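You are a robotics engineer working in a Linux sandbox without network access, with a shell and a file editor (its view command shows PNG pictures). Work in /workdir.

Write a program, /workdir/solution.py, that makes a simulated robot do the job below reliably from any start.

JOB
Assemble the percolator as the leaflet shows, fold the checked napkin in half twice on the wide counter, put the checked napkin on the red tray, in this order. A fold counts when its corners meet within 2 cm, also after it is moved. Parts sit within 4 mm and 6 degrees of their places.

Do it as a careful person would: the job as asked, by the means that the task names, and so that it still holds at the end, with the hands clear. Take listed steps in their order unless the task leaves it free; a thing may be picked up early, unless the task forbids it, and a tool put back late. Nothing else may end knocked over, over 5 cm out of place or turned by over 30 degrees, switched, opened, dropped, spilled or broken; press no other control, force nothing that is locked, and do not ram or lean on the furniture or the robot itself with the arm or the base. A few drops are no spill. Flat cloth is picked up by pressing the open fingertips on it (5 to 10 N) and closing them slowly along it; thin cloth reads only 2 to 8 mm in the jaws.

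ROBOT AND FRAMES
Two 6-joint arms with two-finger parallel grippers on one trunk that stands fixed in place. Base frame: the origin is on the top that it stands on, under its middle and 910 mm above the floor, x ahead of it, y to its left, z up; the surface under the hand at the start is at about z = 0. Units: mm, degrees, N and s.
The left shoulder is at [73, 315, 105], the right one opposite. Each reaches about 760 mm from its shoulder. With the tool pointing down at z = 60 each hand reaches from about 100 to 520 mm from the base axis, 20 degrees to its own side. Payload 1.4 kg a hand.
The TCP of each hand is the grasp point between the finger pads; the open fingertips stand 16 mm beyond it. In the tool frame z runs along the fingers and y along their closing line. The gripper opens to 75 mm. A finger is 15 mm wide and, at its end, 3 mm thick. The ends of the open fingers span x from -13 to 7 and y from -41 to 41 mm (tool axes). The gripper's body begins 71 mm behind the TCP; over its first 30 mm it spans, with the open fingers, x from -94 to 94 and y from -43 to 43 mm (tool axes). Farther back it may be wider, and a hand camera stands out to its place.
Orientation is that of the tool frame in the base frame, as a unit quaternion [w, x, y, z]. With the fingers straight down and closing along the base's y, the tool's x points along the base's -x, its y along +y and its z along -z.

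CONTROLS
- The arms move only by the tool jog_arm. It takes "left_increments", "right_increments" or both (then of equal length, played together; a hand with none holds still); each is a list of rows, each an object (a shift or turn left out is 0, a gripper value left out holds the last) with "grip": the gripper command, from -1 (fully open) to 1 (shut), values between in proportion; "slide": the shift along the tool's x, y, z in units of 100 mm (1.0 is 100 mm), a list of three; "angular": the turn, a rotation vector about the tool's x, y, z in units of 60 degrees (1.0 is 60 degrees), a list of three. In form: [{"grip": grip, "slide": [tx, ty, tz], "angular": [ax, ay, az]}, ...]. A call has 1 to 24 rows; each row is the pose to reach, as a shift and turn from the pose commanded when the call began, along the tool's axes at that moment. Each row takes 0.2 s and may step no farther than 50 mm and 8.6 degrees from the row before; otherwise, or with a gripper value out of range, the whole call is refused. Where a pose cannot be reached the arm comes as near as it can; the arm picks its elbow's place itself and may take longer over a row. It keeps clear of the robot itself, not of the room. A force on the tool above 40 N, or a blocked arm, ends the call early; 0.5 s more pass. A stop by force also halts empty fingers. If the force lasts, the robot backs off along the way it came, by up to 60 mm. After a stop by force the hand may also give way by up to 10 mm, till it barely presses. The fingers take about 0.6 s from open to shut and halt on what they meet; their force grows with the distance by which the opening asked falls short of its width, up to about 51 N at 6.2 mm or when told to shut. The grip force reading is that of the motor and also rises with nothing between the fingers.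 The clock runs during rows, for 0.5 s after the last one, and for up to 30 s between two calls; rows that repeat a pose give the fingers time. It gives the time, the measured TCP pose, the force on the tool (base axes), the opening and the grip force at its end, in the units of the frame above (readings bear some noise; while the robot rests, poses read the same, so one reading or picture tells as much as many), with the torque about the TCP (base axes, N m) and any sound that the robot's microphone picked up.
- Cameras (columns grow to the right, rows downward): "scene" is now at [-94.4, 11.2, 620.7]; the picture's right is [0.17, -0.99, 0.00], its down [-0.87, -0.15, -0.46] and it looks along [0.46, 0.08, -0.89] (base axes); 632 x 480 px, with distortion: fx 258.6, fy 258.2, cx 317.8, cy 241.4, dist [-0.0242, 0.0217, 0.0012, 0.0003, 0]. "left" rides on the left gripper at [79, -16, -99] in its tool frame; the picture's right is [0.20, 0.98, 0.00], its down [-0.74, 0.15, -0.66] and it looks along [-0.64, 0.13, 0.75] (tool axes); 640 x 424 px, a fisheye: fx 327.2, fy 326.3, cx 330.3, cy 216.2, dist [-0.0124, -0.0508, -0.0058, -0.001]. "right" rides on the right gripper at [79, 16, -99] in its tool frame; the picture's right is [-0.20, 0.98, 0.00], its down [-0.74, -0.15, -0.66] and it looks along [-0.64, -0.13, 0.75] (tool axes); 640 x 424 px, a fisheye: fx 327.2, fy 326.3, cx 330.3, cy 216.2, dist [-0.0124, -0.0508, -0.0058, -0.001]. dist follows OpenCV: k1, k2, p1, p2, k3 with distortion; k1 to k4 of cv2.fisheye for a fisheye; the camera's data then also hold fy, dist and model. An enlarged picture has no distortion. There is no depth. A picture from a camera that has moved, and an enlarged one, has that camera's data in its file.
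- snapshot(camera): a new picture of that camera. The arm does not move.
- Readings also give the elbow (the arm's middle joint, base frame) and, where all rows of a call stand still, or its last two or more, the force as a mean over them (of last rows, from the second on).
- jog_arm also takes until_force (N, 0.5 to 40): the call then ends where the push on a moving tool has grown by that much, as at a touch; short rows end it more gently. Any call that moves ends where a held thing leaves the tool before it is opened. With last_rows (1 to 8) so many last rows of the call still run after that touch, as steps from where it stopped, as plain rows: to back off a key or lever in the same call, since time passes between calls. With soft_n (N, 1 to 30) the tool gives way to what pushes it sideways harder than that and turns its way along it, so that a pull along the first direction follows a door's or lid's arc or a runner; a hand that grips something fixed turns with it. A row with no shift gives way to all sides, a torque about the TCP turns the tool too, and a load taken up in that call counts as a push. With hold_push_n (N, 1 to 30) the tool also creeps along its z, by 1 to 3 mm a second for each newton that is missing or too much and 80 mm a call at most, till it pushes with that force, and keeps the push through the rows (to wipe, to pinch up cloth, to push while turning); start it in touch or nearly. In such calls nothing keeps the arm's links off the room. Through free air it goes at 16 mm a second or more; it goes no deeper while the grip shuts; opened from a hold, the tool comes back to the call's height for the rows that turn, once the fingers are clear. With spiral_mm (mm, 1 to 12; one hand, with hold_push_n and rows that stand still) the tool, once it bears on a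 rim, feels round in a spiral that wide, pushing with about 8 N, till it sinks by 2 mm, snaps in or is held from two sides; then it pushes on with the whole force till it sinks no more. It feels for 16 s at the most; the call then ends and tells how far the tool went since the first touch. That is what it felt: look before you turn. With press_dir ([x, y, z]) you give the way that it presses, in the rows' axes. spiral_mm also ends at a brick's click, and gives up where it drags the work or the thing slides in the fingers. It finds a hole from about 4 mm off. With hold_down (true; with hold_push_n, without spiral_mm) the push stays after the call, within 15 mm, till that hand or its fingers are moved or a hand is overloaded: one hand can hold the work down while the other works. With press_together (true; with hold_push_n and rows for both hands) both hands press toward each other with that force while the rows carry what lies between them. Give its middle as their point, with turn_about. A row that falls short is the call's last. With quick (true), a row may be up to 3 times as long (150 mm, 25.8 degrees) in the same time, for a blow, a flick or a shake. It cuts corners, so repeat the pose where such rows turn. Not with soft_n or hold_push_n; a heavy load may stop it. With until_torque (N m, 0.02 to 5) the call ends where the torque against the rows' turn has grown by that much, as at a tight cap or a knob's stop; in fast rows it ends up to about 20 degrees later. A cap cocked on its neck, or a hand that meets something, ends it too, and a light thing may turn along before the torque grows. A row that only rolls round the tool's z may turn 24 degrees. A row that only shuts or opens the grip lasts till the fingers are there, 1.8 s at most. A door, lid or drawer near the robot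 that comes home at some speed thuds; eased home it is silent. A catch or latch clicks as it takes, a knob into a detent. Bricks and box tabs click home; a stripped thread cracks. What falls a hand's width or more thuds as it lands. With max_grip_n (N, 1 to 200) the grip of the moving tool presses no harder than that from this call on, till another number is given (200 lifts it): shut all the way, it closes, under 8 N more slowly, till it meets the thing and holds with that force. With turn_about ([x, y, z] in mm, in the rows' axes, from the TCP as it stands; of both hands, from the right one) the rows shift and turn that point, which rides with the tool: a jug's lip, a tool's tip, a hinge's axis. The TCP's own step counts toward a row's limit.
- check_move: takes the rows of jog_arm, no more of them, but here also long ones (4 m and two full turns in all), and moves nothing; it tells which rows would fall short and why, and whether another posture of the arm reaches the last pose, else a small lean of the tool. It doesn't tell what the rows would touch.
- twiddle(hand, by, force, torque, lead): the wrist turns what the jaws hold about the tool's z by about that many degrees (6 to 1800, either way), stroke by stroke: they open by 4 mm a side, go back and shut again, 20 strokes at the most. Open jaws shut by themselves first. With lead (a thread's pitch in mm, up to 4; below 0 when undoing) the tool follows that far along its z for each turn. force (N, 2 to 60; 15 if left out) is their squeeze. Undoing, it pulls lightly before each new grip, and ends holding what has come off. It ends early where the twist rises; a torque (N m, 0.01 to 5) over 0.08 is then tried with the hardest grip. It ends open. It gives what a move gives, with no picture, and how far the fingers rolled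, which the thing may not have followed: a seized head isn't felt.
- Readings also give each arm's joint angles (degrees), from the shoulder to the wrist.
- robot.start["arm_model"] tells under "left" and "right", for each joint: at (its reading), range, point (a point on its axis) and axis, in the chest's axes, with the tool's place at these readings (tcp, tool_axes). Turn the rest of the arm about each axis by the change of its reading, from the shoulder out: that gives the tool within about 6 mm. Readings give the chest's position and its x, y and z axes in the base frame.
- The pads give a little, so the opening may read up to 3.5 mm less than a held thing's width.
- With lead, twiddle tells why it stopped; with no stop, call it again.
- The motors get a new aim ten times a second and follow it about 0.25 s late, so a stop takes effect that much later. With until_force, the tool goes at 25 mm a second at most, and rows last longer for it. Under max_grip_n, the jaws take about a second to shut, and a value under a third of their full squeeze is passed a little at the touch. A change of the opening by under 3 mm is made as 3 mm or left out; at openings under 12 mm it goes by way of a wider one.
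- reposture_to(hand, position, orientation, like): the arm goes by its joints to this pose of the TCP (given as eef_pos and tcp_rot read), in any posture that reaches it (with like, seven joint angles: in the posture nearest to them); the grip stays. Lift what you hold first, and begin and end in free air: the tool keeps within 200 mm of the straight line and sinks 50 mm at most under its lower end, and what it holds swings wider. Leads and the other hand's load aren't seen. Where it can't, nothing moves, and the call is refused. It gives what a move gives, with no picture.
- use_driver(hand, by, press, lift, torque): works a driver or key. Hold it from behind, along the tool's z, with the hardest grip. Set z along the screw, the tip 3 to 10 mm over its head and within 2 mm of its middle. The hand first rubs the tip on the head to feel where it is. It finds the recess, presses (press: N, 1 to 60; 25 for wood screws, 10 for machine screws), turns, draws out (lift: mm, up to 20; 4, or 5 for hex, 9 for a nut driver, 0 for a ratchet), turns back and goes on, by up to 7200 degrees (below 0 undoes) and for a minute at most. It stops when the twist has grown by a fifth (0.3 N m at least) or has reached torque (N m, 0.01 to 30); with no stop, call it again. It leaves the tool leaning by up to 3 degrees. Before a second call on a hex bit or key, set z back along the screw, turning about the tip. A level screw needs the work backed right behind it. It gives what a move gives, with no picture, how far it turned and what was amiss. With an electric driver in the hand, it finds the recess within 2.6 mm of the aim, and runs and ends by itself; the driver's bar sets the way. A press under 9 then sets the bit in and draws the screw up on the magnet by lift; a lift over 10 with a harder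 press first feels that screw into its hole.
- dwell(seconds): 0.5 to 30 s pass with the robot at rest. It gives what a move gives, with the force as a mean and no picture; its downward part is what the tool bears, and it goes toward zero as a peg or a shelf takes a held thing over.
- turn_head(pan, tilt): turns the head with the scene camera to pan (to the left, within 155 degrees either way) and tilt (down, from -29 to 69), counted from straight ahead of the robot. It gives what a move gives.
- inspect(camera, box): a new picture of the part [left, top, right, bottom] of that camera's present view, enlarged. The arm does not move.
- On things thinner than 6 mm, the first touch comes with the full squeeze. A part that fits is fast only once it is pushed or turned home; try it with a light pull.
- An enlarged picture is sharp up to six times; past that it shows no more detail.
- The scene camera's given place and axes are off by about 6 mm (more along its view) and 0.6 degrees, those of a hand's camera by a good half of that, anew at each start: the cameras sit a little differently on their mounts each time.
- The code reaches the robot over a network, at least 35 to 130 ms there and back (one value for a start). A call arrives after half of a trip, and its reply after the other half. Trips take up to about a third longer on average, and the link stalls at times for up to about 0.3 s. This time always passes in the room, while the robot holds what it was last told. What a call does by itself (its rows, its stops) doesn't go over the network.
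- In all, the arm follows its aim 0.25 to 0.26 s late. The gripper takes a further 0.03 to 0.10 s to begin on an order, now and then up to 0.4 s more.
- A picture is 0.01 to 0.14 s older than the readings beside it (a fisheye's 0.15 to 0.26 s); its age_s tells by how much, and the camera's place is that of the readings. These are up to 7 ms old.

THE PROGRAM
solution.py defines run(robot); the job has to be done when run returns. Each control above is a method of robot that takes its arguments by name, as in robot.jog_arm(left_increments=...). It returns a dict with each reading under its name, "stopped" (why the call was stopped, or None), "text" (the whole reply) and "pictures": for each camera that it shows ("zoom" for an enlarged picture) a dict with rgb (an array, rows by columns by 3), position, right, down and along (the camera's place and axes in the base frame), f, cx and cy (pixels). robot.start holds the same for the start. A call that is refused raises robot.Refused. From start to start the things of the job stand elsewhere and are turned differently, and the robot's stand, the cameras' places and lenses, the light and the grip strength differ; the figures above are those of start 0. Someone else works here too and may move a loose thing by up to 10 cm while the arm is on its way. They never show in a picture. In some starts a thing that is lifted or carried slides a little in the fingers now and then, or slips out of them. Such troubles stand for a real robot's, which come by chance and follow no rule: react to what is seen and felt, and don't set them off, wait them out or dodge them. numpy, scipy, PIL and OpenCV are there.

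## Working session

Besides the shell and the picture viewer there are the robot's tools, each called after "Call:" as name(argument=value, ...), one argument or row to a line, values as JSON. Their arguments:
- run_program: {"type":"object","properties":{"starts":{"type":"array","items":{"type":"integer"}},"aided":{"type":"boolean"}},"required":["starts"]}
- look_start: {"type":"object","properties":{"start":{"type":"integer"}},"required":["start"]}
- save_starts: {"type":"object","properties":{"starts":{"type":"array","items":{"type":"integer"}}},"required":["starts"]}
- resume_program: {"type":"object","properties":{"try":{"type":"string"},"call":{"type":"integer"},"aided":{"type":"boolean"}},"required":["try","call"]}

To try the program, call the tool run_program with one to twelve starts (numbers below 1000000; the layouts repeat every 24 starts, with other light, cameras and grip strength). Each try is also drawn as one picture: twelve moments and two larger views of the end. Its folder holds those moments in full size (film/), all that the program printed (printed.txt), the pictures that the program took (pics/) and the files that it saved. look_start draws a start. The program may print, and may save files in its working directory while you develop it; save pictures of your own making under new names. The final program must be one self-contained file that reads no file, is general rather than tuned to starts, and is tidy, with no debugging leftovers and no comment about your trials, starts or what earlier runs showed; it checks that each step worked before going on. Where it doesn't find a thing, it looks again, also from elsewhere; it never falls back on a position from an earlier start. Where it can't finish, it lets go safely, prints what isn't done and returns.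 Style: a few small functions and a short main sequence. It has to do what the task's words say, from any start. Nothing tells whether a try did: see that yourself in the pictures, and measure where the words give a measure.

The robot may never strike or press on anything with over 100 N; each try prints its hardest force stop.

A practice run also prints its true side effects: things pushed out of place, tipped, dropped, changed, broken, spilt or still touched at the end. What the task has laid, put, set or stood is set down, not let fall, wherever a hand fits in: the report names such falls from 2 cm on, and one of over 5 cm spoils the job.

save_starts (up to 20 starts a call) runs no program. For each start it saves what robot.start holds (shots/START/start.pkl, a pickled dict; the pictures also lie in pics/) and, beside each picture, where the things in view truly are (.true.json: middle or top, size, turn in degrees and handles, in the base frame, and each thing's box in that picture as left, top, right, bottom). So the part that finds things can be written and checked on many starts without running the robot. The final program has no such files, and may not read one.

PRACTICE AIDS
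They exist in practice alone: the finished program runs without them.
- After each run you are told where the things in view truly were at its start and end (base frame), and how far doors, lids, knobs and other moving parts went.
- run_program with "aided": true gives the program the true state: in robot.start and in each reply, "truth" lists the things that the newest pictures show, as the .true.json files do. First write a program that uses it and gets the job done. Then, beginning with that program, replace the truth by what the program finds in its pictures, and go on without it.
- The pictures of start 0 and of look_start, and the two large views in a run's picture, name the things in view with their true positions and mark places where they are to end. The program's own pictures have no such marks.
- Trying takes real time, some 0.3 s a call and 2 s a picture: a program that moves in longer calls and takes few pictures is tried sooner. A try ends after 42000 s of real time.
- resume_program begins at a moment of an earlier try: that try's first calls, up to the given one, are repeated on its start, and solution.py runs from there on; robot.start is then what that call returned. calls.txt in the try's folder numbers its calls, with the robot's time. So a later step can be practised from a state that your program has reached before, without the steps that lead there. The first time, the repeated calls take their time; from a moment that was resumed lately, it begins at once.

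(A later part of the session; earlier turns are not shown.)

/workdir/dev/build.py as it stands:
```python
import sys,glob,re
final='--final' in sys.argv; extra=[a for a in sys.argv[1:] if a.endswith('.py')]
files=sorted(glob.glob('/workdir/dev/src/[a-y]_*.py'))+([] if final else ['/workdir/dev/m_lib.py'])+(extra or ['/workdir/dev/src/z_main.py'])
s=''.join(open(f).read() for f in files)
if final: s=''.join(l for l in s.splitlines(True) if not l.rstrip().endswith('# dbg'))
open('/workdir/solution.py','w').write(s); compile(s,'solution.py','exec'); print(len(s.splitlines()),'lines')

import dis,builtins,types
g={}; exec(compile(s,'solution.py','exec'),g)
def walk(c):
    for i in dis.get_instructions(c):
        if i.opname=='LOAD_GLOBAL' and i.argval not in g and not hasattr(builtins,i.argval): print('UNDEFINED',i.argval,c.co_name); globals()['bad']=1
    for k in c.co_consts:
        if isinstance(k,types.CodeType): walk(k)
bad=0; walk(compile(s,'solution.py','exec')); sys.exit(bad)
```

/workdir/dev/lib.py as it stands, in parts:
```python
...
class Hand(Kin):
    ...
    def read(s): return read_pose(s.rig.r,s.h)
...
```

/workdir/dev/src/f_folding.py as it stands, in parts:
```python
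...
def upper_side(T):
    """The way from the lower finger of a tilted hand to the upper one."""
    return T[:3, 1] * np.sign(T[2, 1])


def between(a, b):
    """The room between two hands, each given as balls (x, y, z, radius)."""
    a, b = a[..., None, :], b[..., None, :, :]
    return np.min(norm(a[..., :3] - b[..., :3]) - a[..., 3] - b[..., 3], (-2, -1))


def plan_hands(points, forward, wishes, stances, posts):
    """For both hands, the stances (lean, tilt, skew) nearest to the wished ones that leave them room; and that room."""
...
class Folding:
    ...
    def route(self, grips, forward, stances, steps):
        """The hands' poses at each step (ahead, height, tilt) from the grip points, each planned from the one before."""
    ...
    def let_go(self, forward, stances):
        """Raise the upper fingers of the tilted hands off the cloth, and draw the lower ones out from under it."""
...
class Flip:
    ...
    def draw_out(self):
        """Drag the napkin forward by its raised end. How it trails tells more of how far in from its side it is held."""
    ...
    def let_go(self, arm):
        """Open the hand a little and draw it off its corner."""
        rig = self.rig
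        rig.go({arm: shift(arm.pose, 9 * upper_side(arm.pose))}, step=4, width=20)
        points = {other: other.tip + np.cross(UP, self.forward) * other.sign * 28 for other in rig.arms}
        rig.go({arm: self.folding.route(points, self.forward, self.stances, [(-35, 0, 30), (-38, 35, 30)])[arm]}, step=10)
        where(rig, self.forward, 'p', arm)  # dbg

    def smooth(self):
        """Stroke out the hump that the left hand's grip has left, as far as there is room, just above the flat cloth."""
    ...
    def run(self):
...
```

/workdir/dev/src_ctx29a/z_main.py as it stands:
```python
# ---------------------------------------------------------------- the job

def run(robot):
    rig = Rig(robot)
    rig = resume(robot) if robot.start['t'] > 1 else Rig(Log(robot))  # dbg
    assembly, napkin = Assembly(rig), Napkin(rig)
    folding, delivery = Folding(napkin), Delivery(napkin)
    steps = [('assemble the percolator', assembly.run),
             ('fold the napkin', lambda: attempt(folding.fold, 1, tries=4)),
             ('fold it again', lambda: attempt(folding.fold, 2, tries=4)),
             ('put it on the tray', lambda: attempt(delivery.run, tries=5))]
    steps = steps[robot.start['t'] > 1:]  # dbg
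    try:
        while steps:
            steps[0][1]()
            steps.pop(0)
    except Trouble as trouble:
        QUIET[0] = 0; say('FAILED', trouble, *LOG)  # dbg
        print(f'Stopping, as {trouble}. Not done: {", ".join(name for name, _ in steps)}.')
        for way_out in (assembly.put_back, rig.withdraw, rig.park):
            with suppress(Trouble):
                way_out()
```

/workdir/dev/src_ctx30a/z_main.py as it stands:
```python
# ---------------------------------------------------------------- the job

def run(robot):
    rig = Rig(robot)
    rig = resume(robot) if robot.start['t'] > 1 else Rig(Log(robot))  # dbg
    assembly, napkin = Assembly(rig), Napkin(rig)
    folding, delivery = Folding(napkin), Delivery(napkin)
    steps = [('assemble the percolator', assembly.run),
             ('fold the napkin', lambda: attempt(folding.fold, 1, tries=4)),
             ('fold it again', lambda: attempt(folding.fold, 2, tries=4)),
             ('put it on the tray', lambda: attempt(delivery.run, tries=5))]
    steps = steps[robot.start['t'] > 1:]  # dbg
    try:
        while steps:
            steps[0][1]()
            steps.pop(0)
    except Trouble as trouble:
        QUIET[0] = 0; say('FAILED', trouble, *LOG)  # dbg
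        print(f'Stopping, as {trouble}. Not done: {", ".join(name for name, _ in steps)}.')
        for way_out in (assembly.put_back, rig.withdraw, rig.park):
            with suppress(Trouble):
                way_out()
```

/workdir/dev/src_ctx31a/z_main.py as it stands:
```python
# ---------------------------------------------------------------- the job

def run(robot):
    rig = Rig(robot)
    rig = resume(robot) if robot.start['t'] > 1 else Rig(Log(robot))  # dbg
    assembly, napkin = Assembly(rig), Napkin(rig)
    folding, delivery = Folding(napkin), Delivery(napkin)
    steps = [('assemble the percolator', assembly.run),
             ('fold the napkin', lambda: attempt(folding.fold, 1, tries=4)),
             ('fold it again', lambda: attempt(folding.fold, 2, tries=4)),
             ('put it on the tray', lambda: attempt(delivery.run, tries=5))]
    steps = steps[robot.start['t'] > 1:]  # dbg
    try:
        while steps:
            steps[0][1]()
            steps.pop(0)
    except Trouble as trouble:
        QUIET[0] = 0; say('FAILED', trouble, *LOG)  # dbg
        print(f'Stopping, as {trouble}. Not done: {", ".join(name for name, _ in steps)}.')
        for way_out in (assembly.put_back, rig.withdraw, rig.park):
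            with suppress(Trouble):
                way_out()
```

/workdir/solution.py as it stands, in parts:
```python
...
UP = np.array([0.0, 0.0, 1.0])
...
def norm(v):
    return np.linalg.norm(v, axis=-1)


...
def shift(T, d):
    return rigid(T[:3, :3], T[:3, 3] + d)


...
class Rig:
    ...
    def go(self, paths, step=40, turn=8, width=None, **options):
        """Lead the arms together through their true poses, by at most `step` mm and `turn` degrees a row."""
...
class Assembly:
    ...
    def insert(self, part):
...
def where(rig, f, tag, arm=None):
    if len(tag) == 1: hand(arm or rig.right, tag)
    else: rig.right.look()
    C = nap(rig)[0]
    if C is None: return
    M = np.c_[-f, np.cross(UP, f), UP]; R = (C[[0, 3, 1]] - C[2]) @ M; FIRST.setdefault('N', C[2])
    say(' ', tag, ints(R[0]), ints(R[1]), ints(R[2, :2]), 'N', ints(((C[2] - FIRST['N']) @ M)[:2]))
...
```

View /workdir/pics/m.png

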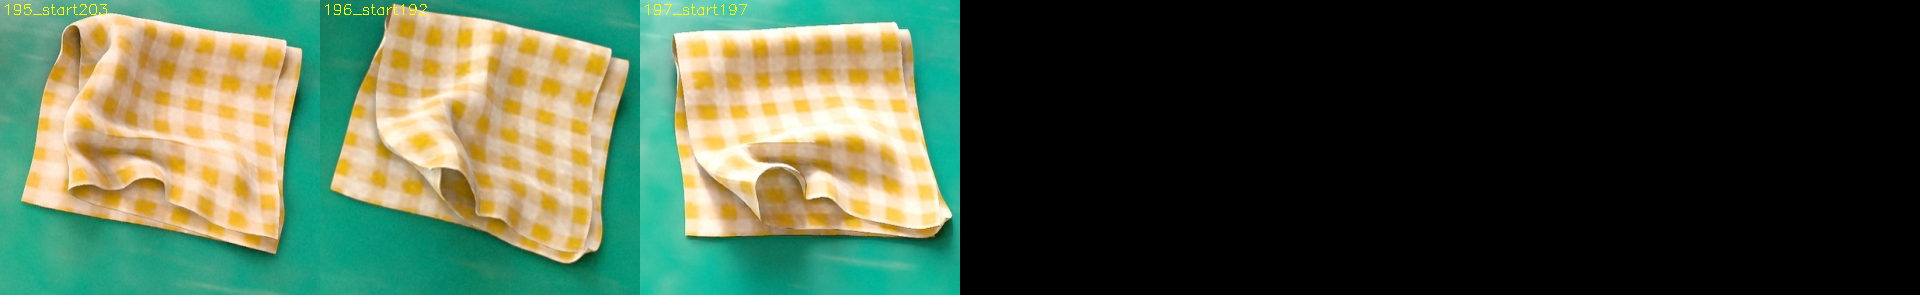

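```bash
cd /workdir && cat dev/src/f_folding.py
```

```text
# ---------------------------------------------------------------- handling the napkin

PRESS = 9  # the force of the fingertips on the cloth
LEVEL = -1  # the tilt at which both fingers bear about alike once they press
RIDGE = 50  # the opening with which the middle of the napkin is pinched
BEYOND = {'left': 1.5, 'right': -0.5}  # how far past the middle that is; the lower layer's corner is to stay uncovered
LANDING = 275  # x of the fingertips when they have laid a fold down
ON_CLOTH = lattice(range(-30, 11, 5), [LEVEL], [0])
IN_AIR = lattice(range(-30, 51, 5), range(-10, 61, 10), [0])
AT_CORNER = {'left': lattice((25, 35), [-8.2], (40, 50)), 'right': lattice([0], [-6.6], [-31])}
BITE, SCRAPE = {'left': 38, 'right': 46}, 10  # the opening and the force with which a corner is scraped up
ASIDE = {'left': 6, 'right': -3.5}  # how far left of the corner that begins, as a leaning hand creeps to the right
DRAG = {'left': 3, 'right': 7}  # how far the open hand goes at least before it shuts
LYING = np.array([172, 159])  # how long the lying half looks on its right and left side when the corners will meet
UNROLL = 18  # how far a corner unrolls from the jaws when they open
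LIFT = 130  # how high the corners are held while the crease forms
SIDE = 343  # of the open napkin
AMPLE = 22  # room for a hand


def slanted(arm, p, forward, lean, tilt, swing):
    """The pose with the tips at p that closes along `forward` turned by the swing, tilts that way and leans inward."""
    yaw = heading(forward) + swing
    return tilted(tips_at(p, yaw - 90 * arm.sign, lean), towards(yaw), tilt)


def upper_side(T):
    """The way from the lower finger of a tilted hand to the upper one."""
    return T[:3, 1] * np.sign(T[2, 1])


def between(a, b):
    """The room between two hands, each given as balls (x, y, z, radius)."""
    a, b = a[..., None, :], b[..., None, :, :]
    return np.min(norm(a[..., :3] - b[..., :3]) - a[..., 3] - b[..., 3], (-2, -1))


def plan_hands(points, forward, wishes, stances, posts):
    """For both hands, the stances (lean, tilt, skew) nearest to the wished ones that leave them room; and that room."""
    rooms, bodies, costs = [], [], []
    for arm, p in points.items():
        room, body = zip(*(arm.clearance(slanted(arm, p, forward, *stance), posts) for stance in stances))
        rooms.append(np.array(room))
        bodies.append(np.array(body))
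        costs.append(np.sum(((stances - wishes[arm]) / [20, 15, 12]) ** 2, 1) + 0.5 * np.maximum(15 - rooms[-1], 0))
    apart = between(bodies[0][:, None], bodies[1])
    i, j = np.unravel_index(np.argmin(costs[0][:, None] + costs[1] + 0.5 * np.maximum(30 - apart, 0)), apart.shape)
    return dict(zip(points, stances[[i, j]])), min(rooms[0][i], rooms[1][j], apart[i, j])


def roomiest(arm, poses, posts):
    """The room that the hand has in the best of the poses, earlier ones preferred, and the index of that one."""
    best = (-np.inf, 0)
    for i, T in enumerate(poses):
        if best[0] < AMPLE - i:
            best = max(best, (min(arm.clearance(T, posts)[0], AMPLE) - i, i))
    return best


def motion(centre, move, angle):
    """A level motion that turns things about the centre and shifts them."""
    return rigid(about_z(angle), centre + move) @ rigid(p=-centre)


def oblong_room(poses, half, posts):
    """The room between the posts and an oblong with these half sides at the poses (x, y, heading)."""
    room = np.inf
    for place, radius, _ in posts:
        d = (place[0] - poses[..., 0] + 1j * (place[1] - poses[..., 1])) * np.exp(-1j * np.radians(poses[..., 2]))
        dx, dy = np.abs(d.real) - half[0], np.abs(d.imag) - half[1]
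        room = np.minimum(room, np.hypot(np.maximum(dx, 0), np.maximum(dy, 0)) + np.minimum(np.maximum(dx, dy), 0) - radius)
    return room


class Napkin:
    """Where the napkin lies, and the ways of sliding it."""

    def __init__(self, rig):
        self.rig = rig
        self.posts = self.seen = self.rim = self.corners = None

    def look(self, near=None):
        """Find the napkin, on the counter's right part or near a given place."""
        self.seen = overview(self.rig, COUNTER if near is None else plane(near - 200, near + 200, 1, 2))
        self.rim = silhouette(self.seen)
        self.corners = corners_of(self.seen, self.rim)
        self.C = report(self)  # dbg
        if near is not None and norm(self.middle - near) > 70:
            self.look(self.middle)

    def survey(self, near=None):
        """Begin a step with the hands clear, and with a new look at the napkin and at what stands round it."""
        self.rig.withdraw()
        self.look(near)
        self.posts, self.rig.on_cloth = obstacles(self.rig), True

    @property
    def folds(self):
        """How often the napkin is folded, by its size."""
        errors = np.abs(np.sort(self.sides) - SIDE / np.array([[1, 1], [2, 1], [2, 2]])).max(1)
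        if errors.min() > 55:
            raise Trouble('the napkin does not lie flat and square')
        return errors.argmin()

    @property
    def middle(self):
        return self.corners.mean(0)

    @property
    def forward(self):
        near_left, near_right, far_right, far_left = self.corners
        return unit(far_left - near_left + far_right - near_right)

    @property
    def sides(self):
        """The napkin's lengths away from the robot and across."""
        edges = norm(self.corners - np.roll(self.corners, 1, 0))
        return np.array([edges[::2].mean(), edges[1::2].mean()])

    @property
    def barriers(self):
        """The posts that the lying napkin can run into."""
        bases = [(arm.base + [0, y, 0], 50 - abs(y) / 4, 0) for arm in self.rig.arms for y in (-65, 0, 65)]
        return self.posts[:1] + self.posts[-3:] + bases

    def edge(self, p, way):
        """The point where the napkin ends, going that way from p."""
        offsets = self.rim - p
        reach = offsets[np.abs(offsets @ np.cross(way, UP)) < 25] @ way
        return p + way * np.median(reach[reach > 0])

    def check(self, arms, sigma):
        if not all(calibrate(arm, self.seen, sigma) for arm in arms):
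            raise Trouble('the napkin is not where it was seen')

    def approach(self, arm, p, yaws, motions, width, force):
        """Press the open fingers on the cloth at p, in the pose that leaves the hand most room during the motions."""
        rig, poses = self.rig, [tips_at(p, yaw, lean) for yaw in yaws for lean in (0, -15, 15, -30, 30)]
        rooms = [min(arm.clearance(M @ T, self.posts)[0] for M in [np.eye(4), rigid(p=UP * 30), *motions]) for T in poses]
        best = np.argmax(np.minimum(rooms, 20) - [60 * T[2, 2] - 0.02 * arm.solve(T)[1] for T in poses])
        say('  approach', arm.side, p[:2], yaws[best // 5], best % 5, rooms[best])  # dbg
        if rooms[best] < -10:
            raise Trouble('there is no room for the hand')
        rig.go({arm: arm.swing(arm.raised(poses[best], 210))}, width=width)
        rig.go({arm: arm.raised(poses[best], 110)})
        self.check([arm], 3)
        rig.go({arm: arm.raised(poses[best], 55)}, step=25)
        rig.settle({arm: shift(poses[best], UP * 22)}, 2, step=25)
        rig.touch(arm, p[2] + 1, force, 10)

    def slide(self, arm, p, motions, yaws=np.arange(0, 360, 15)):
        """Press on the cloth at p and take it through the motions; its layers keep their places on each other."""
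        self.approach(arm, p, yaws, motions[::-3], 75, PRESS)
        arm.log = []  # dbg
        first = arm.pose
        for M in [*motions, motions[-1]]:
            self.rig.level([arm], PRESS)
            step = motion(arm.tip, (apply(M @ first, TIP) - arm.tip) * FLAT, np.degrees(gap(arm.pose, M @ first)[5]))
            self.rig.go({arm: step @ arm.pose}, 12, 5, hold_push_n=PRESS, press_dir=downward(arm), hold_down=True)
        say('  slid', (gap(first, arm.pose) * [1, 1, 1, 57, 57, 57])[[0, 1, 5]].round(), len(arm.log))  # dbg
        self.rig.go({arm: shift(arm.pose, UP * 45)}, step=15)
        self.rig.rise(arm, 200)

    def arrange(self, half, hands, places, cost):
        """Slide the napkin to a place (x, y, heading) of low cost where each hand has room in one of its poses on it."""
        def worth(place):
            T = rigid(about_z(place[2]), place * FLAT)
            room = min(oblong_room(place, half, self.barriers) + 20, AMPLE)
            for arm, poses in hands.items():
                room = min(room, roomiest(arm, T @ poses, self.posts)[0]) if room > -20 else room
            return room - cost(place)

        goal = max(places, key=worth)
        for margin in (8, 12, 16, 24, 32):
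            length, width = self.sides
            now = at_height(self.middle, heading(self.forward) + 90 * (length < 0.75 * width))
            say('arr', *now.round().astype(int), round(worth(now)), '>', *goal.astype(int), round(worth(goal)))  # dbg
            if worth(now) > worth(goal) - margin:
                return
            change = goal - now + UP * 5 * np.clip((goal - now)[2] / 3, -1, 1)
            motions = [motion(self.middle, step * FLAT, step[2]) for step in np.linspace(0, change, int(norm(change) / 11) + 3)[1:]]
            self.slide(self.rig.right, self.middle, motions, now[2] + (np.arange(0, 360, 30) if half[0] == half[1] else np.array([90, 270, 290])))
            self.look()
        raise Trouble('the napkin does not slide to where there is room')


class Folding:
    """Folds the napkin by pinching it up along its middle with both hands and laying it down doubled."""

    def __init__(self, napkin):
        self.rig, self.napkin = napkin.rig, napkin

    def grips(self):
        """The points near the middle of the left and right edge at which the hands pinch."""
        napkin = self.napkin
        near_left, near_right, far_right, far_left = napkin.corners
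        across = unit(2 * unit(near_left - near_right + far_left - far_right) + np.cross(UP, napkin.forward))
        return {arm: napkin.edge(napkin.middle + napkin.forward * BEYOND[arm.side], across * arm.sign) - across * arm.sign * 16 for arm in self.rig.arms}

    def route(self, grips, forward, stances, steps):
        """The hands' poses at each step (ahead, height, tilt) from the grip points, each planned from the one before."""
        paths = {arm: [] for arm in grips}
        for ahead, height, tilts in steps:
            points = {arm: p + forward * ahead + UP * height for arm, p in grips.items()}
            wishes = {arm: (stances[arm][0], tilt, 0) for arm, tilt in zip(grips, np.broadcast_to(tilts, 2))}
            stances, room = plan_hands(points, forward, wishes, IN_AIR, self.napkin.posts)
            if room < 8: say('  tight', ahead, height, *stances.values(), room)  # dbg
            for arm in grips:
                paths[arm].append(slanted(arm, points[arm], forward, *stances[arm]))
        return paths

    def descend(self, grips, stances):
        """Bring the open hands just over the grip points, checking on the way that they see the napkin where it was."""
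        rig, forward = self.rig, self.napkin.forward
        paths = self.route(grips, forward, stances, [(0, 80, 0), (0, 130, 0), (0, 240, 30)])
        low = {arm: slanted(arm, grips[arm], forward, *stances[arm]) for arm in grips}
        rig.go({arm: arm.swing(path[2]) for arm, path in paths.items()}, width=75)
        rig.go({arm: path[1] for arm, path in paths.items()})
        for arm in grips:
            if not arm.mount.any():
                arm.find_mount()
        self.napkin.check(grips, 0.5)
        rig.go({arm: [paths[arm][0], shift(low[arm], UP * 30)] for arm in grips}, step=25, width=RIDGE)
        self.napkin.check(grips, 0.5)
        rig.settle({arm: shift(T, UP * 10) for arm, T in low.items()}, 1.2, step=25)

    def pinch(self):
        """Press the fingertips on the cloth, gather a ridge between them, shut them on it, and raise it."""
        rig, arms = self.rig, self.rig.arms
        span, parted = rig.left.tip - rig.right.tip, 0
        gathered(self.napkin, 0)  # dbg
        for arm in arms:
            arm.log = []  # dbg
            rig.touch(arm, 0, PRESS, 8, hold_down=True)
        for width in (RIDGE - 10, RIDGE - 20):
            rig.level(arms, PRESS)
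            gathered(self.napkin, 1)  # dbg
            crept = np.clip(norm(span) - norm(rig.left.tip - rig.right.tip), 0, 10)  # the soft wrists give as they press
            parted += crept
            apart = {arm: inv(arm.pose) @ shift(arm.pose, unit(span) * arm.sign * crept) for arm in arms}
            rig.jog({arm: [jog_row(apart[arm], width + more) for more in (10, 5, 0, 0)] for arm in arms},
                    hold_push_n=PRESS, press_dir=downward(*arms), hold_down=True)
        gathered(self.napkin, 1)  # dbg
        for arm in arms:
            rig.push(arm, 1, 10)
        while not rig.jog(dict.fromkeys(arms, [jog_row(np.eye(4), 0)] * 3)):
            pass
        gathered(self.napkin, 1); say('pinch', *[arm.width for arm in arms])  # dbg
        rig.go({arm: shift(arm.pose, UP * 45 + unit(span) * arm.sign * (3 - parted)) for arm in arms}, step=15)
        gathered(self.napkin, 2)  # dbg
        if min(arm.width for arm in arms) < 1:
            raise Trouble('the fingers catch no cloth')

    def touch_down(self):
        """Feel for the lying cloth, as the hands' heights are not known well where they lay it down."""
        for arm in self.rig.arms:
            self.rig.touch(arm, 3, 2, 6)

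    def let_go(self, forward, stances):
        """Raise the upper fingers of the tilted hands off the cloth, and draw the lower ones out from under it."""
        rig = self.rig
        opened = {arm: shift(arm.pose, 18 * upper_side(arm.pose)) for arm in rig.arms}
        rig.go(opened, step=8, width=38)
        close(rig.right, 'e')  # dbg
        clear = {arm: apply(T, TIP) - 25 * unit(T[:3, 2] * FLAT) for arm, T in opened.items()}
        rig.go(self.route(clear, forward, stances, [(0, 10, 45), (-10, 30, 45), (20, 145, 45)]), step=15)

    def landing(self):
        """The place between the pot and the microwave where a fold is laid down."""
        pot, (wall, radius, _) = self.napkin.posts[0][0], self.napkin.posts[-1]
        return np.array([LANDING, min((pot[1] - 44 + wall[1] + radius) / 2, -150), 0])

    def first_fold(self):
        """Pinch the napkin up along its middle till both halves hang, and lay it down doubled."""
        rig, napkin, hang = self.rig, self.napkin, SIDE / 2 - 10
        now = at_height(napkin.middle, heading(napkin.forward))
        hands = {arm: [slanted(arm, about_z(-now[2]) @ (p - napkin.middle), towards(0), lean, LEVEL, 0) for lean in (-10, 0, -25, 10)]
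                 for arm, p in self.grips().items()}
        napkin.arrange((175, 175), hands, now + lattice(range(-150, 1, 15), range(-120, 61, 15), [0]),
                       lambda place: 0.06 * norm(place - now))
        keep(rig)  # dbg
        grips, forward = self.grips(), napkin.forward
        stances, room = plan_hands(grips, forward, dict.fromkeys(grips, (0, LEVEL, 0)), ON_CLOTH, napkin.posts)
< truncated lines 285-294 >
...ces, steps)
        rig.go({arm: path[0] for arm, path in paths.items()}, step=15)
        hang_log(rig, 'i')  # dbg
        rig.go({arm: path[1:] for arm, path in paths.items()}, step=15)
        hang_log(rig, 'j')  # dbg
        self.touch_down()
        rig.settle({arm: shift(path[-1], [0, -4 * arm.sign, 0]) for arm, path in paths.items()}, 2.5, step=10)
        hang_log(rig, 'k'); say('hang', *LOG); LOG.clear()  # dbg
        self.let_go(towards(0), stances)

    def second_fold(self):
        """Turn the doubled napkin lengthwise, take its far corners, draw it out a little, and lay them on the near ones."""
        rig, napkin, arms = self.rig, self.napkin, self.rig.arms[::-1]
        hands = {arm: [slanted(arm, [160, arm.sign * 75, 0], towards(0), *stance) for stance in AT_CORNER[arm.side]] for arm in arms}
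        napkin.arrange((175, 88), hands, lattice((280, 295, 310), range(-260, -110, 10), (0, 8, 16, 24)),
                       lambda place: norm((place - self.landing() - [20, 25, 0]) * [0.3, 0.05, 0.4]))
        keep(rig)  # dbg
        corners = [Corner(napkin, arm, place) for arm, place in zip(arms, napkin.corners[2:])]
        grips = {corner.arm: corner.take() for corner in corners}
        rel(napkin, 'held', rig.right.tip, rig.left.tip); keep(rig, 'held', napkin.corners, napkin.C, napkin.posts, FIRST, list(grips.values()))  # dbg
        Flip(self, grips, corners[0].inset).run()

    def fold(self, number):
        """Make the first or the second fold, unless it is there already, and check it."""
        self.napkin.survey()
        if self.napkin.folds < number:
            (self.first_fold, self.second_fold)[self.napkin.folds]()
            self.napkin.look()
        if self.napkin.folds < number:
            raise Trouble('the fold has not formed')


class Flip:
    """Turns the far half over by its held corners. Where the crease forms decides whether the corners meet."""

    def __init__(self, folding, grips, inset):
        self.folding, self.rig, self.grips, self.inset = folding, folding.rig, grips, inset
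        self.forward, self.stances = folding.napkin.forward, dict.fromkeys(grips, (30, 0, 0))
        self.corner = folding.napkin.corners[1] + self.forward * 130  # the loose corner of the lying half
        self.span = self.trail = None  # between the hands; how far the right one is ahead of that corner and left of it
        self.slack = np.array([-6.0, -2.0])  # by how much the right and the left hand keep inside the usual arc

    def look(self, within):
        """Follow the lying half by its near corners, and tell where the crease's ends are if they show."""
        middle = self.corner + about_z(45) @ self.forward * 120
        view = self.rig.scene(middle[0] + np.array([-150, 130]), middle[1] + np.array([-150, 150]))
        seen = layers(view, plane(middle - 180, middle + 180, 1, 1))
        rim, ways = silhouette(seen, 0.03), [about_z(angle) @ self.forward for angle in (-145, 135, -40, 40)]
        corner, other, *crease = (p if stands_free(seen, p := outermost(rim, way), way) else p * np.nan for way in ways)
        if norm(corner - self.corner) < within:
            self.corner = corner
        if abs(norm(other - corner) - 165) < 12:
            self.forward = towards(heading(other - corner) - 93)
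        warp(self, view, crease, self.excess(crease))  # dbg
        return crease

    def excess(self, crease):
        """How much too long the lying half is on the right and on the left; a hidden end is taken to be like the other."""
        sides = crease - self.corner
        excess = sides @ (unit(sides[0]) if np.isfinite(sides).all() else self.forward) - LYING
        known = np.abs(excess) < 45
        return np.where(known, excess, excess[known].sum())

    def follow(self, within):
        """Look, and keep to the line on which the cloth trails, as a pull to the side would turn the lying half."""
        self.look(within)
        self.trail = (self.rig.right.tip - self.corner) @ np.c_[self.forward, np.cross(UP, self.forward)]

    def lead(self, steps):
        """Take the held corners through the steps (ahead of the lying corner, height, tilt)."""
        left, paths = np.cross(UP, self.forward), {arm: [] for arm in self.grips}
        skew = self.trail[1] / self.trail[0] - self.inset / 135
        for step in steps:
            inward = unit(self.forward * (SIDE / 2 - step[0]) - UP * (step[1] - 15)) * min((step[1] - 15) / 50, 1)
            ends = self.corner + left * (self.inset + skew * step[0]) + [0 * UP, left * self.span + UP * 8] + np.outer(self.slack, inward)
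            for arm, path in self.folding.route(dict(zip(paths, ends)), self.forward, self.stances, [step]).items():
                paths[arm] += path
        self.rig.go(paths, step=12)
        self.rig.settle({arm: path[-1] for arm, path in paths.items()}, 3, step=12)

    def taut_span(self):
        """Part the hands till the cloth between them tugs at the resting one."""
        left, right = self.rig.arms
        way = unit(left.tip - right.tip)
        for step in range(14):
            rest = right.tip
            self.rig.go({left: shift(left.pose, way * 5)})
            LOG.append(f'{(left.tip - right.tip) @ way:.0f}' + f'+{(right.tip - rest) @ way:.1f}' * int(abs((right.tip - rest) @ way) > 0.25))  # dbg
            if step and (right.tip - rest) @ way > 0.7:
                break
        return norm(left.tip - right.tip)

    def draw_out(self):
        """Drag the napkin forward by its raised end. How it trails tells more of how far in from its side it is held."""
        closer = {arm: p - np.cross(UP, self.forward) * (arm.sign * 6 + 14) for arm, p in self.grips.items()}
        closer[self.rig.left] += self.forward * 10 + UP * 12  # the folded edge would kink too far out if it sagged
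        self.rig.go(self.folding.route(closer, self.forward, self.stances, [(5, 60, 20), (30, 100, 30), (75, LIFT - 4, 40)]), step=12)
        self.span = self.taut_span() - 11
        say('span', *LOG[:1], *LOG[-3:]); LOG.clear()  # dbg
        self.follow(100)
        self.inset += np.clip((self.trail[1] - self.span) / 6 + 22, 0, 14)

    def turn_over(self):
        """Bring the corners together. Tell the excess, and how far a flap that is too short has dragged the lying half."""
        end = UNROLL + (self.span - 115) / 8
        self.lead([(160, LIFT, 30)])
        self.follow(50)
        self.lead([(113, 99, 30), (74, 65, 40)])
        self.lead([(43, 34, 40), (end, 15, (20, 40))])
        return self.excess(self.look(35)), (self.rig.right.tip - self.corner) @ self.forward - end

    def let_go(self, arm):
        """Open the hand a little and draw it off its corner."""
        rig = self.rig
        rig.go({arm: shift(arm.pose, 9 * upper_side(arm.pose))}, step=4, width=20)
        points = {other: other.tip + np.cross(UP, self.forward) * other.sign * 28 for other in rig.arms}
        rig.go({arm: self.folding.route(points, self.forward, self.stances, [(-35, 0, 30), (-38, 35, 30)])[arm]}, step=10)
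        where(rig, self.forward, 'p', arm)  # dbg

    def smooth(self):
        """Stroke out the hump that the left hand's grip has left, as far as there is room, just above the flat cloth."""
        rig, (arm, other), left = self.rig, self.rig.arms, np.cross(UP, self.forward)
        places = self.corner + np.linspace(self.forward * 50 + left * 75, self.forward * 22 + left * 155, 5)
        holding = other.clearance(other.pose)[1]

        def is_free(T):
            room, body = arm.clearance(T, self.folding.napkin.posts)
            return min(room, between(body, holding) - 10) > 8

        strokes = [[slanted(arm, p, self.forward, *stance) for p in places] for stance in lattice((30, 20, 10), (0, 20, 40), [0])]
        stroke = max((list(takewhile(is_free, poses)) for poses in strokes), key=len)
        say('stroke', *[len(list(takewhile(is_free, poses))) for poses in strokes])  # dbg
        if stroke:
            rig.go({arm: [shift(stroke[0], UP * z) for z in (65, 22)]}, step=15)
            rig.touch(arm, 3, 2, 8)
            hover = UP * (arm.tip[2] + 6)
            rig.settle({arm: shift(arm.pose, UP * 6)}, 1)
            for T in stroke[1:]:
                rig.go({arm: shift(T, hover)}, step=8)
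                LOG.append(round(arm.tip[2], 1))  # dbg
            say(*LOG); LOG.clear()  # dbg
            rig.go({arm: shift(arm.pose, UP * 45)}, step=15)

    def run(self):
        self.draw_out()
        ahead = np.clip(self.trail[0], 225, 255)
        for attempt in range(3):
            excess, dragged = self.turn_over()
            if attempt == 2 or dragged < 10 + 3 * attempt and max(-excess[0], abs(excess[1] - excess[0]) / 2) < 18:
                break
            self.lead([(75, 65, 30), (160, LIFT - 10, 30)])
            self.slack = self.slack - np.clip(excess * 0.3 + dragged * 0.4, -6, 8)
            self.lead([(230, LIFT - 10, 30), (ahead + 10 + self.slack[0], LIFT, 40)])
            self.follow(70)
        self.rig.go(self.folding.route({arm: arm.tip for arm in self.grips}, self.forward, self.stances, [(0, 0, 40)]))
        rig = self.rig; hand(rig.right, 'd'); hand(rig.left, 'd'); say('lay', *LOG); rel(self.folding.napkin, 'down', rig.right.tip); keep(rig, 'down', self.forward)  # dbg
        self.let_go(self.rig.left)
        self.smooth()
        self.let_go(self.rig.right)
        self.rig.go(self.folding.route({arm: arm.tip for arm in self.grips}, self.forward, self.stances, [(30, 120, 45)]), step=15)


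class Corner:
    """A far corner of the doubled napkin, and the hand that takes it."""

    def __init__(self, napkin, arm, place):
        self.rig, self.napkin, self.arm, self.place = napkin.rig, napkin, arm, place
        self.bite, stances = BITE[arm.side], AT_CORNER[arm.side]
        room, best = roomiest(arm, [slanted(arm, place - napkin.forward * 12, napkin.forward, *stance) for stance in stances], napkin.posts)
        if room < 0:
            raise Trouble('there is no room for the hand')
        self.stance = stances[best]
        self.out = about_z(self.stance[2]) @ napkin.forward
        self.inset = None  # how far in from the napkin's side the right hand holds it

    def pose(self, distance, z):
        """The hand's pose at the height z, with the open outer finger that far beyond the corner."""
        p = self.place + self.out * (distance - self.bite / 2) + np.cross(UP, self.out) * ASIDE[self.arm.side]
        return self.arm.raised(slanted(self.arm, p, self.napkin.forward, *self.stance), z)

    @property
    def slope(self):
        """The tilt that the hand really has; it nears zero as the inner finger comes down on the cloth."""
        closing = self.arm.pose[:3, 1]
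        return np.degrees(np.arcsin(closing[2] * np.sign(closing @ self.out)))

    def locate(self):
        """Find the counter's height and the corner's place from close by."""
        rig, arm = self.rig, self.arm
        above = self.pose(15, 45)
        rig.go({arm: shift(above, -15 * above[:3, 0] * FLAT)}, step=10, width=self.bite)
        self.place = corner_seen(arm, self.place, self.out, 50)
        rig.settle({arm: self.pose(15, 18)}, 3, step=15)
        rig.touch(arm, 0, 4, 8)
        with suppress(Trouble):
            self.place = corner_seen(arm, self.place, self.out, 40)
        if rig.robot.truth and arm is rig.right: FIRST.setdefault('map', (self.place - nap(rig)[0][0]) * FLAT)  # dbg
        rig.go({arm: shift(arm.pose, UP * 25)}, step=10)
        return self.place

    def drag(self, distances, widths):
        arm = self.arm
        rows = [jog_row(inv(arm.pose) @ shift(arm.pose, -self.out * d), width) for d, width in zip(distances, widths)]
        self.rig.jog({arm: rows}, hold_push_n=SCRAPE, press_dir=downward(arm), hold_down=True)

    def scrape(self):
        """Sweep the corner into the jaws. The soft wrist, bent by the drag, keeps the outer finger under both layers."""
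        rig, arm = self.rig, self.arm
        rig.settle({arm: self.pose(5, 8)}, step=10)
        rig.push(arm, SCRAPE, 6, hold_down=True)
        start = arm.tip
        self.log = [round((start - self.place) @ self.out + self.bite / 2), round((start - self.place) @ np.cross(UP, self.out))]; note = lambda: self.log.append((round(10 * self.slope), round((start - arm.tip) @ self.out), round((arm.tip - self.place) @ np.cross(UP, self.out))))  # dbg
        for _ in range(10):
            if (start - arm.tip) @ self.out < (DRAG[arm.side] if self.slope > -3.7 else 14):
                self.drag((3, 6, 9), [None] * 3)
        note(); close(arm, 'a' if arm is rig.right else 'A')  # dbg
        self.drag(np.arange(1, 7) * 1.5, self.bite - np.arange(1, 7) * 4)
        note(); close(arm, 'b' if arm is rig.right else 'B')  # dbg
        rig.jaws(arm, 0, 0)

    def depth(self, seen):
        """How far in from the side the lifted corner is held; the cloth's edge then falls back less beside the jaws."""
        ahead, aside = np.moveaxis((seen.grid - self.arm.tip) @ np.c_[self.out, np.cross(UP, self.out) * self.arm.sign], -1, 0)
        near, far = (np.mean(seen.counter[(np.abs(ahead) < 50) & (np.abs(aside - y) < 9)]) for y in (-2, 50))
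        return np.clip(26 - 63 * (far - near), -4, 22)

    def is_held(self):
        """Lift the corner and look whether a layer has stayed behind."""
        rig, arm = self.rig, self.arm
        rig.go({arm: shift(arm.pose, UP * 35 + self.out * 20)}, step=10)
        rig.go({arm: self.pose(-35, 50)}, step=10)
        seen = layers(arm.look(), plane(arm.tip - 110, arm.tip + 110, 1, 1))
        cleared = (self.place - outermost(silhouette(seen, 0.015), self.out)) @ self.out
        self.inset = self.depth(seen)
        say('scrape', arm.side[0], str(self.log).replace(' ', ''), arm.width, round(cleared), f'in{self.inset:.0f}' * (arm is rig.right), ints(in_tool(self.napkin)) * (arm is rig.right)); close(arm, 'c' if arm is rig.right else 'C')  # dbg
        return arm.width > 1.3 and cleared > (23 if arm is rig.left else 32)

    def take(self):
        """Get hold of the corner with all its layers, lean the hand out of the other's way, and tell where it is."""
        rig, arm = self.rig, self.arm
        rig.go({arm: arm.swing(self.pose(15, 220))}, width=self.bite)
        rig.go({arm: self.pose(15, 120)})
        calibrate(arm, self.napkin.seen, 2)
        home = self.locate()
        for _ in range(5):
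            self.scrape()
            if self.is_held():
                self.place, self.stance = home, (30, 0, self.stance[2] / 2)
                rig.go({arm: self.pose(self.bite / 2 - 40, 20)}, step=10)
                return home - self.out * 40
            rig.go({arm: self.pose(-11, 8)}, step=8)
            self.stance = self.stance * [1, 0, 1] + [0, max(self.stance[1], -6.5), 0]
            self.locate()
        raise Trouble('the fingers do not catch the corner')
```

```bash
cd /workdir && python3 dev/build.py --final >/dev/null; diff solution.py dev/final_186.py; cp dev/final_186.py solution.py
```

```text
5d4
< from itertools import takewhile
1034,1039d1032
< def between(a, b):
<     """The room between two hands, each given as balls (x, y, z, radius)."""
<     a, b = a[..., None, :], b[..., None, :, :]
<     return np.min(norm(a[..., :3] - b[..., :3]) - a[..., 3] - b[..., 3], (-2, -1))
< 
< 
1048c1041,1042
<     apart = between(bodies[0][:, None], bodies[1])
---
>     a, b = bodies[0][:, None, :, None], bodies[1][:, None]
>     apart = np.min(norm(a[..., :3] - b[..., :3]) - a[..., 3] - b[..., 3], (2, 3))
1382,1383c1376,1377
<     def let_go(self, arm):
<         """Open the hand a little and draw it off its corner."""
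---
>     def let_go(self):
>         """One hand after the other opens a little and combs its corner out."""
1385,1408c1379,1383
<         rig.go({arm: shift(arm.pose, 9 * upper_side(arm.pose))}, step=4, width=20)
<         points = {other: other.tip + np.cross(UP, self.forward) * other.sign * 28 for other in rig.arms}
<         rig.go({arm: self.folding.route(points, self.forward, self.stances, [(-35, 0, 30), (-38, 35, 30)])[arm]}, step=10)
< 
<     def smooth(self):
<         """Stroke out the hump that the left hand's grip has left, as far as there is room, just above the flat cloth."""
<         rig, (arm, other), left = self.rig, self.rig.arms, np.cross(UP, self.forward)
<         places = self.corner + np.linspace(self.forward * 50 + left * 75, self.forward * 22 + left * 155, 5)
<         holding = other.clearance(other.pose)[1]
< 
<         def is_free(T):
<             room, body = arm.clearance(T, self.folding.napkin.posts)
<             return min(room, between(body, holding) - 10) > 8
< 
<         strokes = [[slanted(arm, p, self.forward, *stance) for p in places] for stance in lattice((30, 20, 10), (0, 20, 40), [0])]
<         stroke = max((list(takewhile(is_free, poses)) for poses in strokes), key=len)
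<         if stroke:
<             rig.go({arm: [shift(stroke[0], UP * z) for z in (65, 22)]}, step=15)
<             rig.touch(arm, 3, 2, 8)
<             hover = UP * (arm.tip[2] + 6)
<             rig.settle({arm: shift(arm.pose, UP * 6)}, 1)
<             for T in stroke[1:]:
<                 rig.go({arm: shift(T, hover)}, step=8)
<             rig.go({arm: shift(arm.pose, UP * 45)}, step=15)
---
>         for arm in rig.arms:
>             rig.go({arm: shift(arm.pose, 9 * upper_side(arm.pose))}, step=4, width=20)
>             points = {other: other.tip + np.cross(UP, self.forward) * other.sign * 28 for other in rig.arms}
>             rig.go({arm: self.folding.route(points, self.forward, self.stances, [(-35, 0, 30), (-38, 35, 30)])[arm]}, step=10)
>         rig.go(self.folding.route({arm: arm.tip for arm in rig.arms}, self.forward, self.stances, [(30, 120, 45)]), step=15)
1422,1425c1397
<         self.let_go(self.rig.left)
<         self.smooth()
<         self.let_go(self.rig.right)
<         self.rig.go(self.folding.route({arm: arm.tip for arm in self.grips}, self.forward, self.stances, [(30, 120, 45)]), step=15)
---
>         self.let_go()
```

```bash
cd /workdir && cp -r dev/src dev/src_ctx32_smooth && python3 - <<'E'
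import sys,re
sys.path.insert(0,'dev')
p='dev/src/f_folding.py'
s=open(p).read()
a=s.index('def between(a, b):'); b=s.index('def plan_hands(')
s=s[:a]+s[b:]
s=s.replace("    apart = between(bodies[0][:, None], bodies[1])\n","    a, b = bodies[0][:, None, :, None], bodies[1][:, None]\n    apart = np.min(norm(a[..., :3] - b[..., :3]) - a[..., 3] - b[..., 3], (2, 3))\n")
a=s.index('    def let_go(self, arm):'); b=s.index('    def run(self):\n        self.draw_out()')
s=s[:a]+'''    def let_go(self):
        """One hand after the other opens a little and combs its corner out."""
        rig = self.rig
        for arm in rig.arms:
            rig.go({arm: shift(arm.pose, 9 * upper_side(arm.pose))}, step=4, width=20)
            points = {other: other.tip + np.cross(UP, self.forward) * other.sign * 28 for other in rig.arms}
            rig.go({arm: self.folding.route(points, self.forward, self.stances, [(-35, 0, 30), (-38, 35, 30)])[arm]}, step=10)
            where(rig, self.forward, 'p', arm)  # dbg
        rig.go(self.folding.route({arm: arm.tip for arm in rig.arms}, self.forward, self.stances, [(30, 120, 45)]), step=15)

'''+s[b:]
s=s.replace('''        self.let_go(self.rig.left)
        self.smooth()
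        self.let_go(self.rig.right)
        self.rig.go(self.folding.route({arm: arm.tip for arm in self.grips}, self.forward, self.stances, [(30, 120, 45)]), step=15)
''','''        self.let_go()
''')
s=s.replace("/ 6 + 22, 0, 14)","/ 6 + 24, 0, 15)")
open(p,'w').write(s)
E
grep -n takewhile dev/src/*.py dev/build.py; grep -n "self.inset += " dev/src_ctx31a/f_folding.py
sed -i '/^from itertools import takewhile$/d' dev/src/*.py dev/build.py
python3 dev/build.py --final; diff solution.py dev/final_186.py; python3 -c "import solution; print('ok')"; grep -c dbg solution.py; wc -l solution.py
```

```text
dev/src/a_geometry.py:6:from itertools import takewhile
388:        self.inset += np.clip((self.trail[1] - self.span) / 6 + 24, 2, 15)
1649 lines
1365c1365
<         self.inset += np.clip((self.trail[1] - self.span) / 6 + 24, 0, 15)
---
>         self.inset += np.clip((self.trail[1] - self.span) / 6 + 22, 0, 14)
ok
0
1649 solution.py
```

```bash
cd /workdir && sed -i 's|/ 6 + 24, 0, 15)|/ 6 + 24, 2, 15)|' dev/src/f_folding.py && python3 dev/build.py --final && cp solution.py dev/final_198.py && python3 -c "import solution; print('ok')"
```

```text
1649 lines
ok
```

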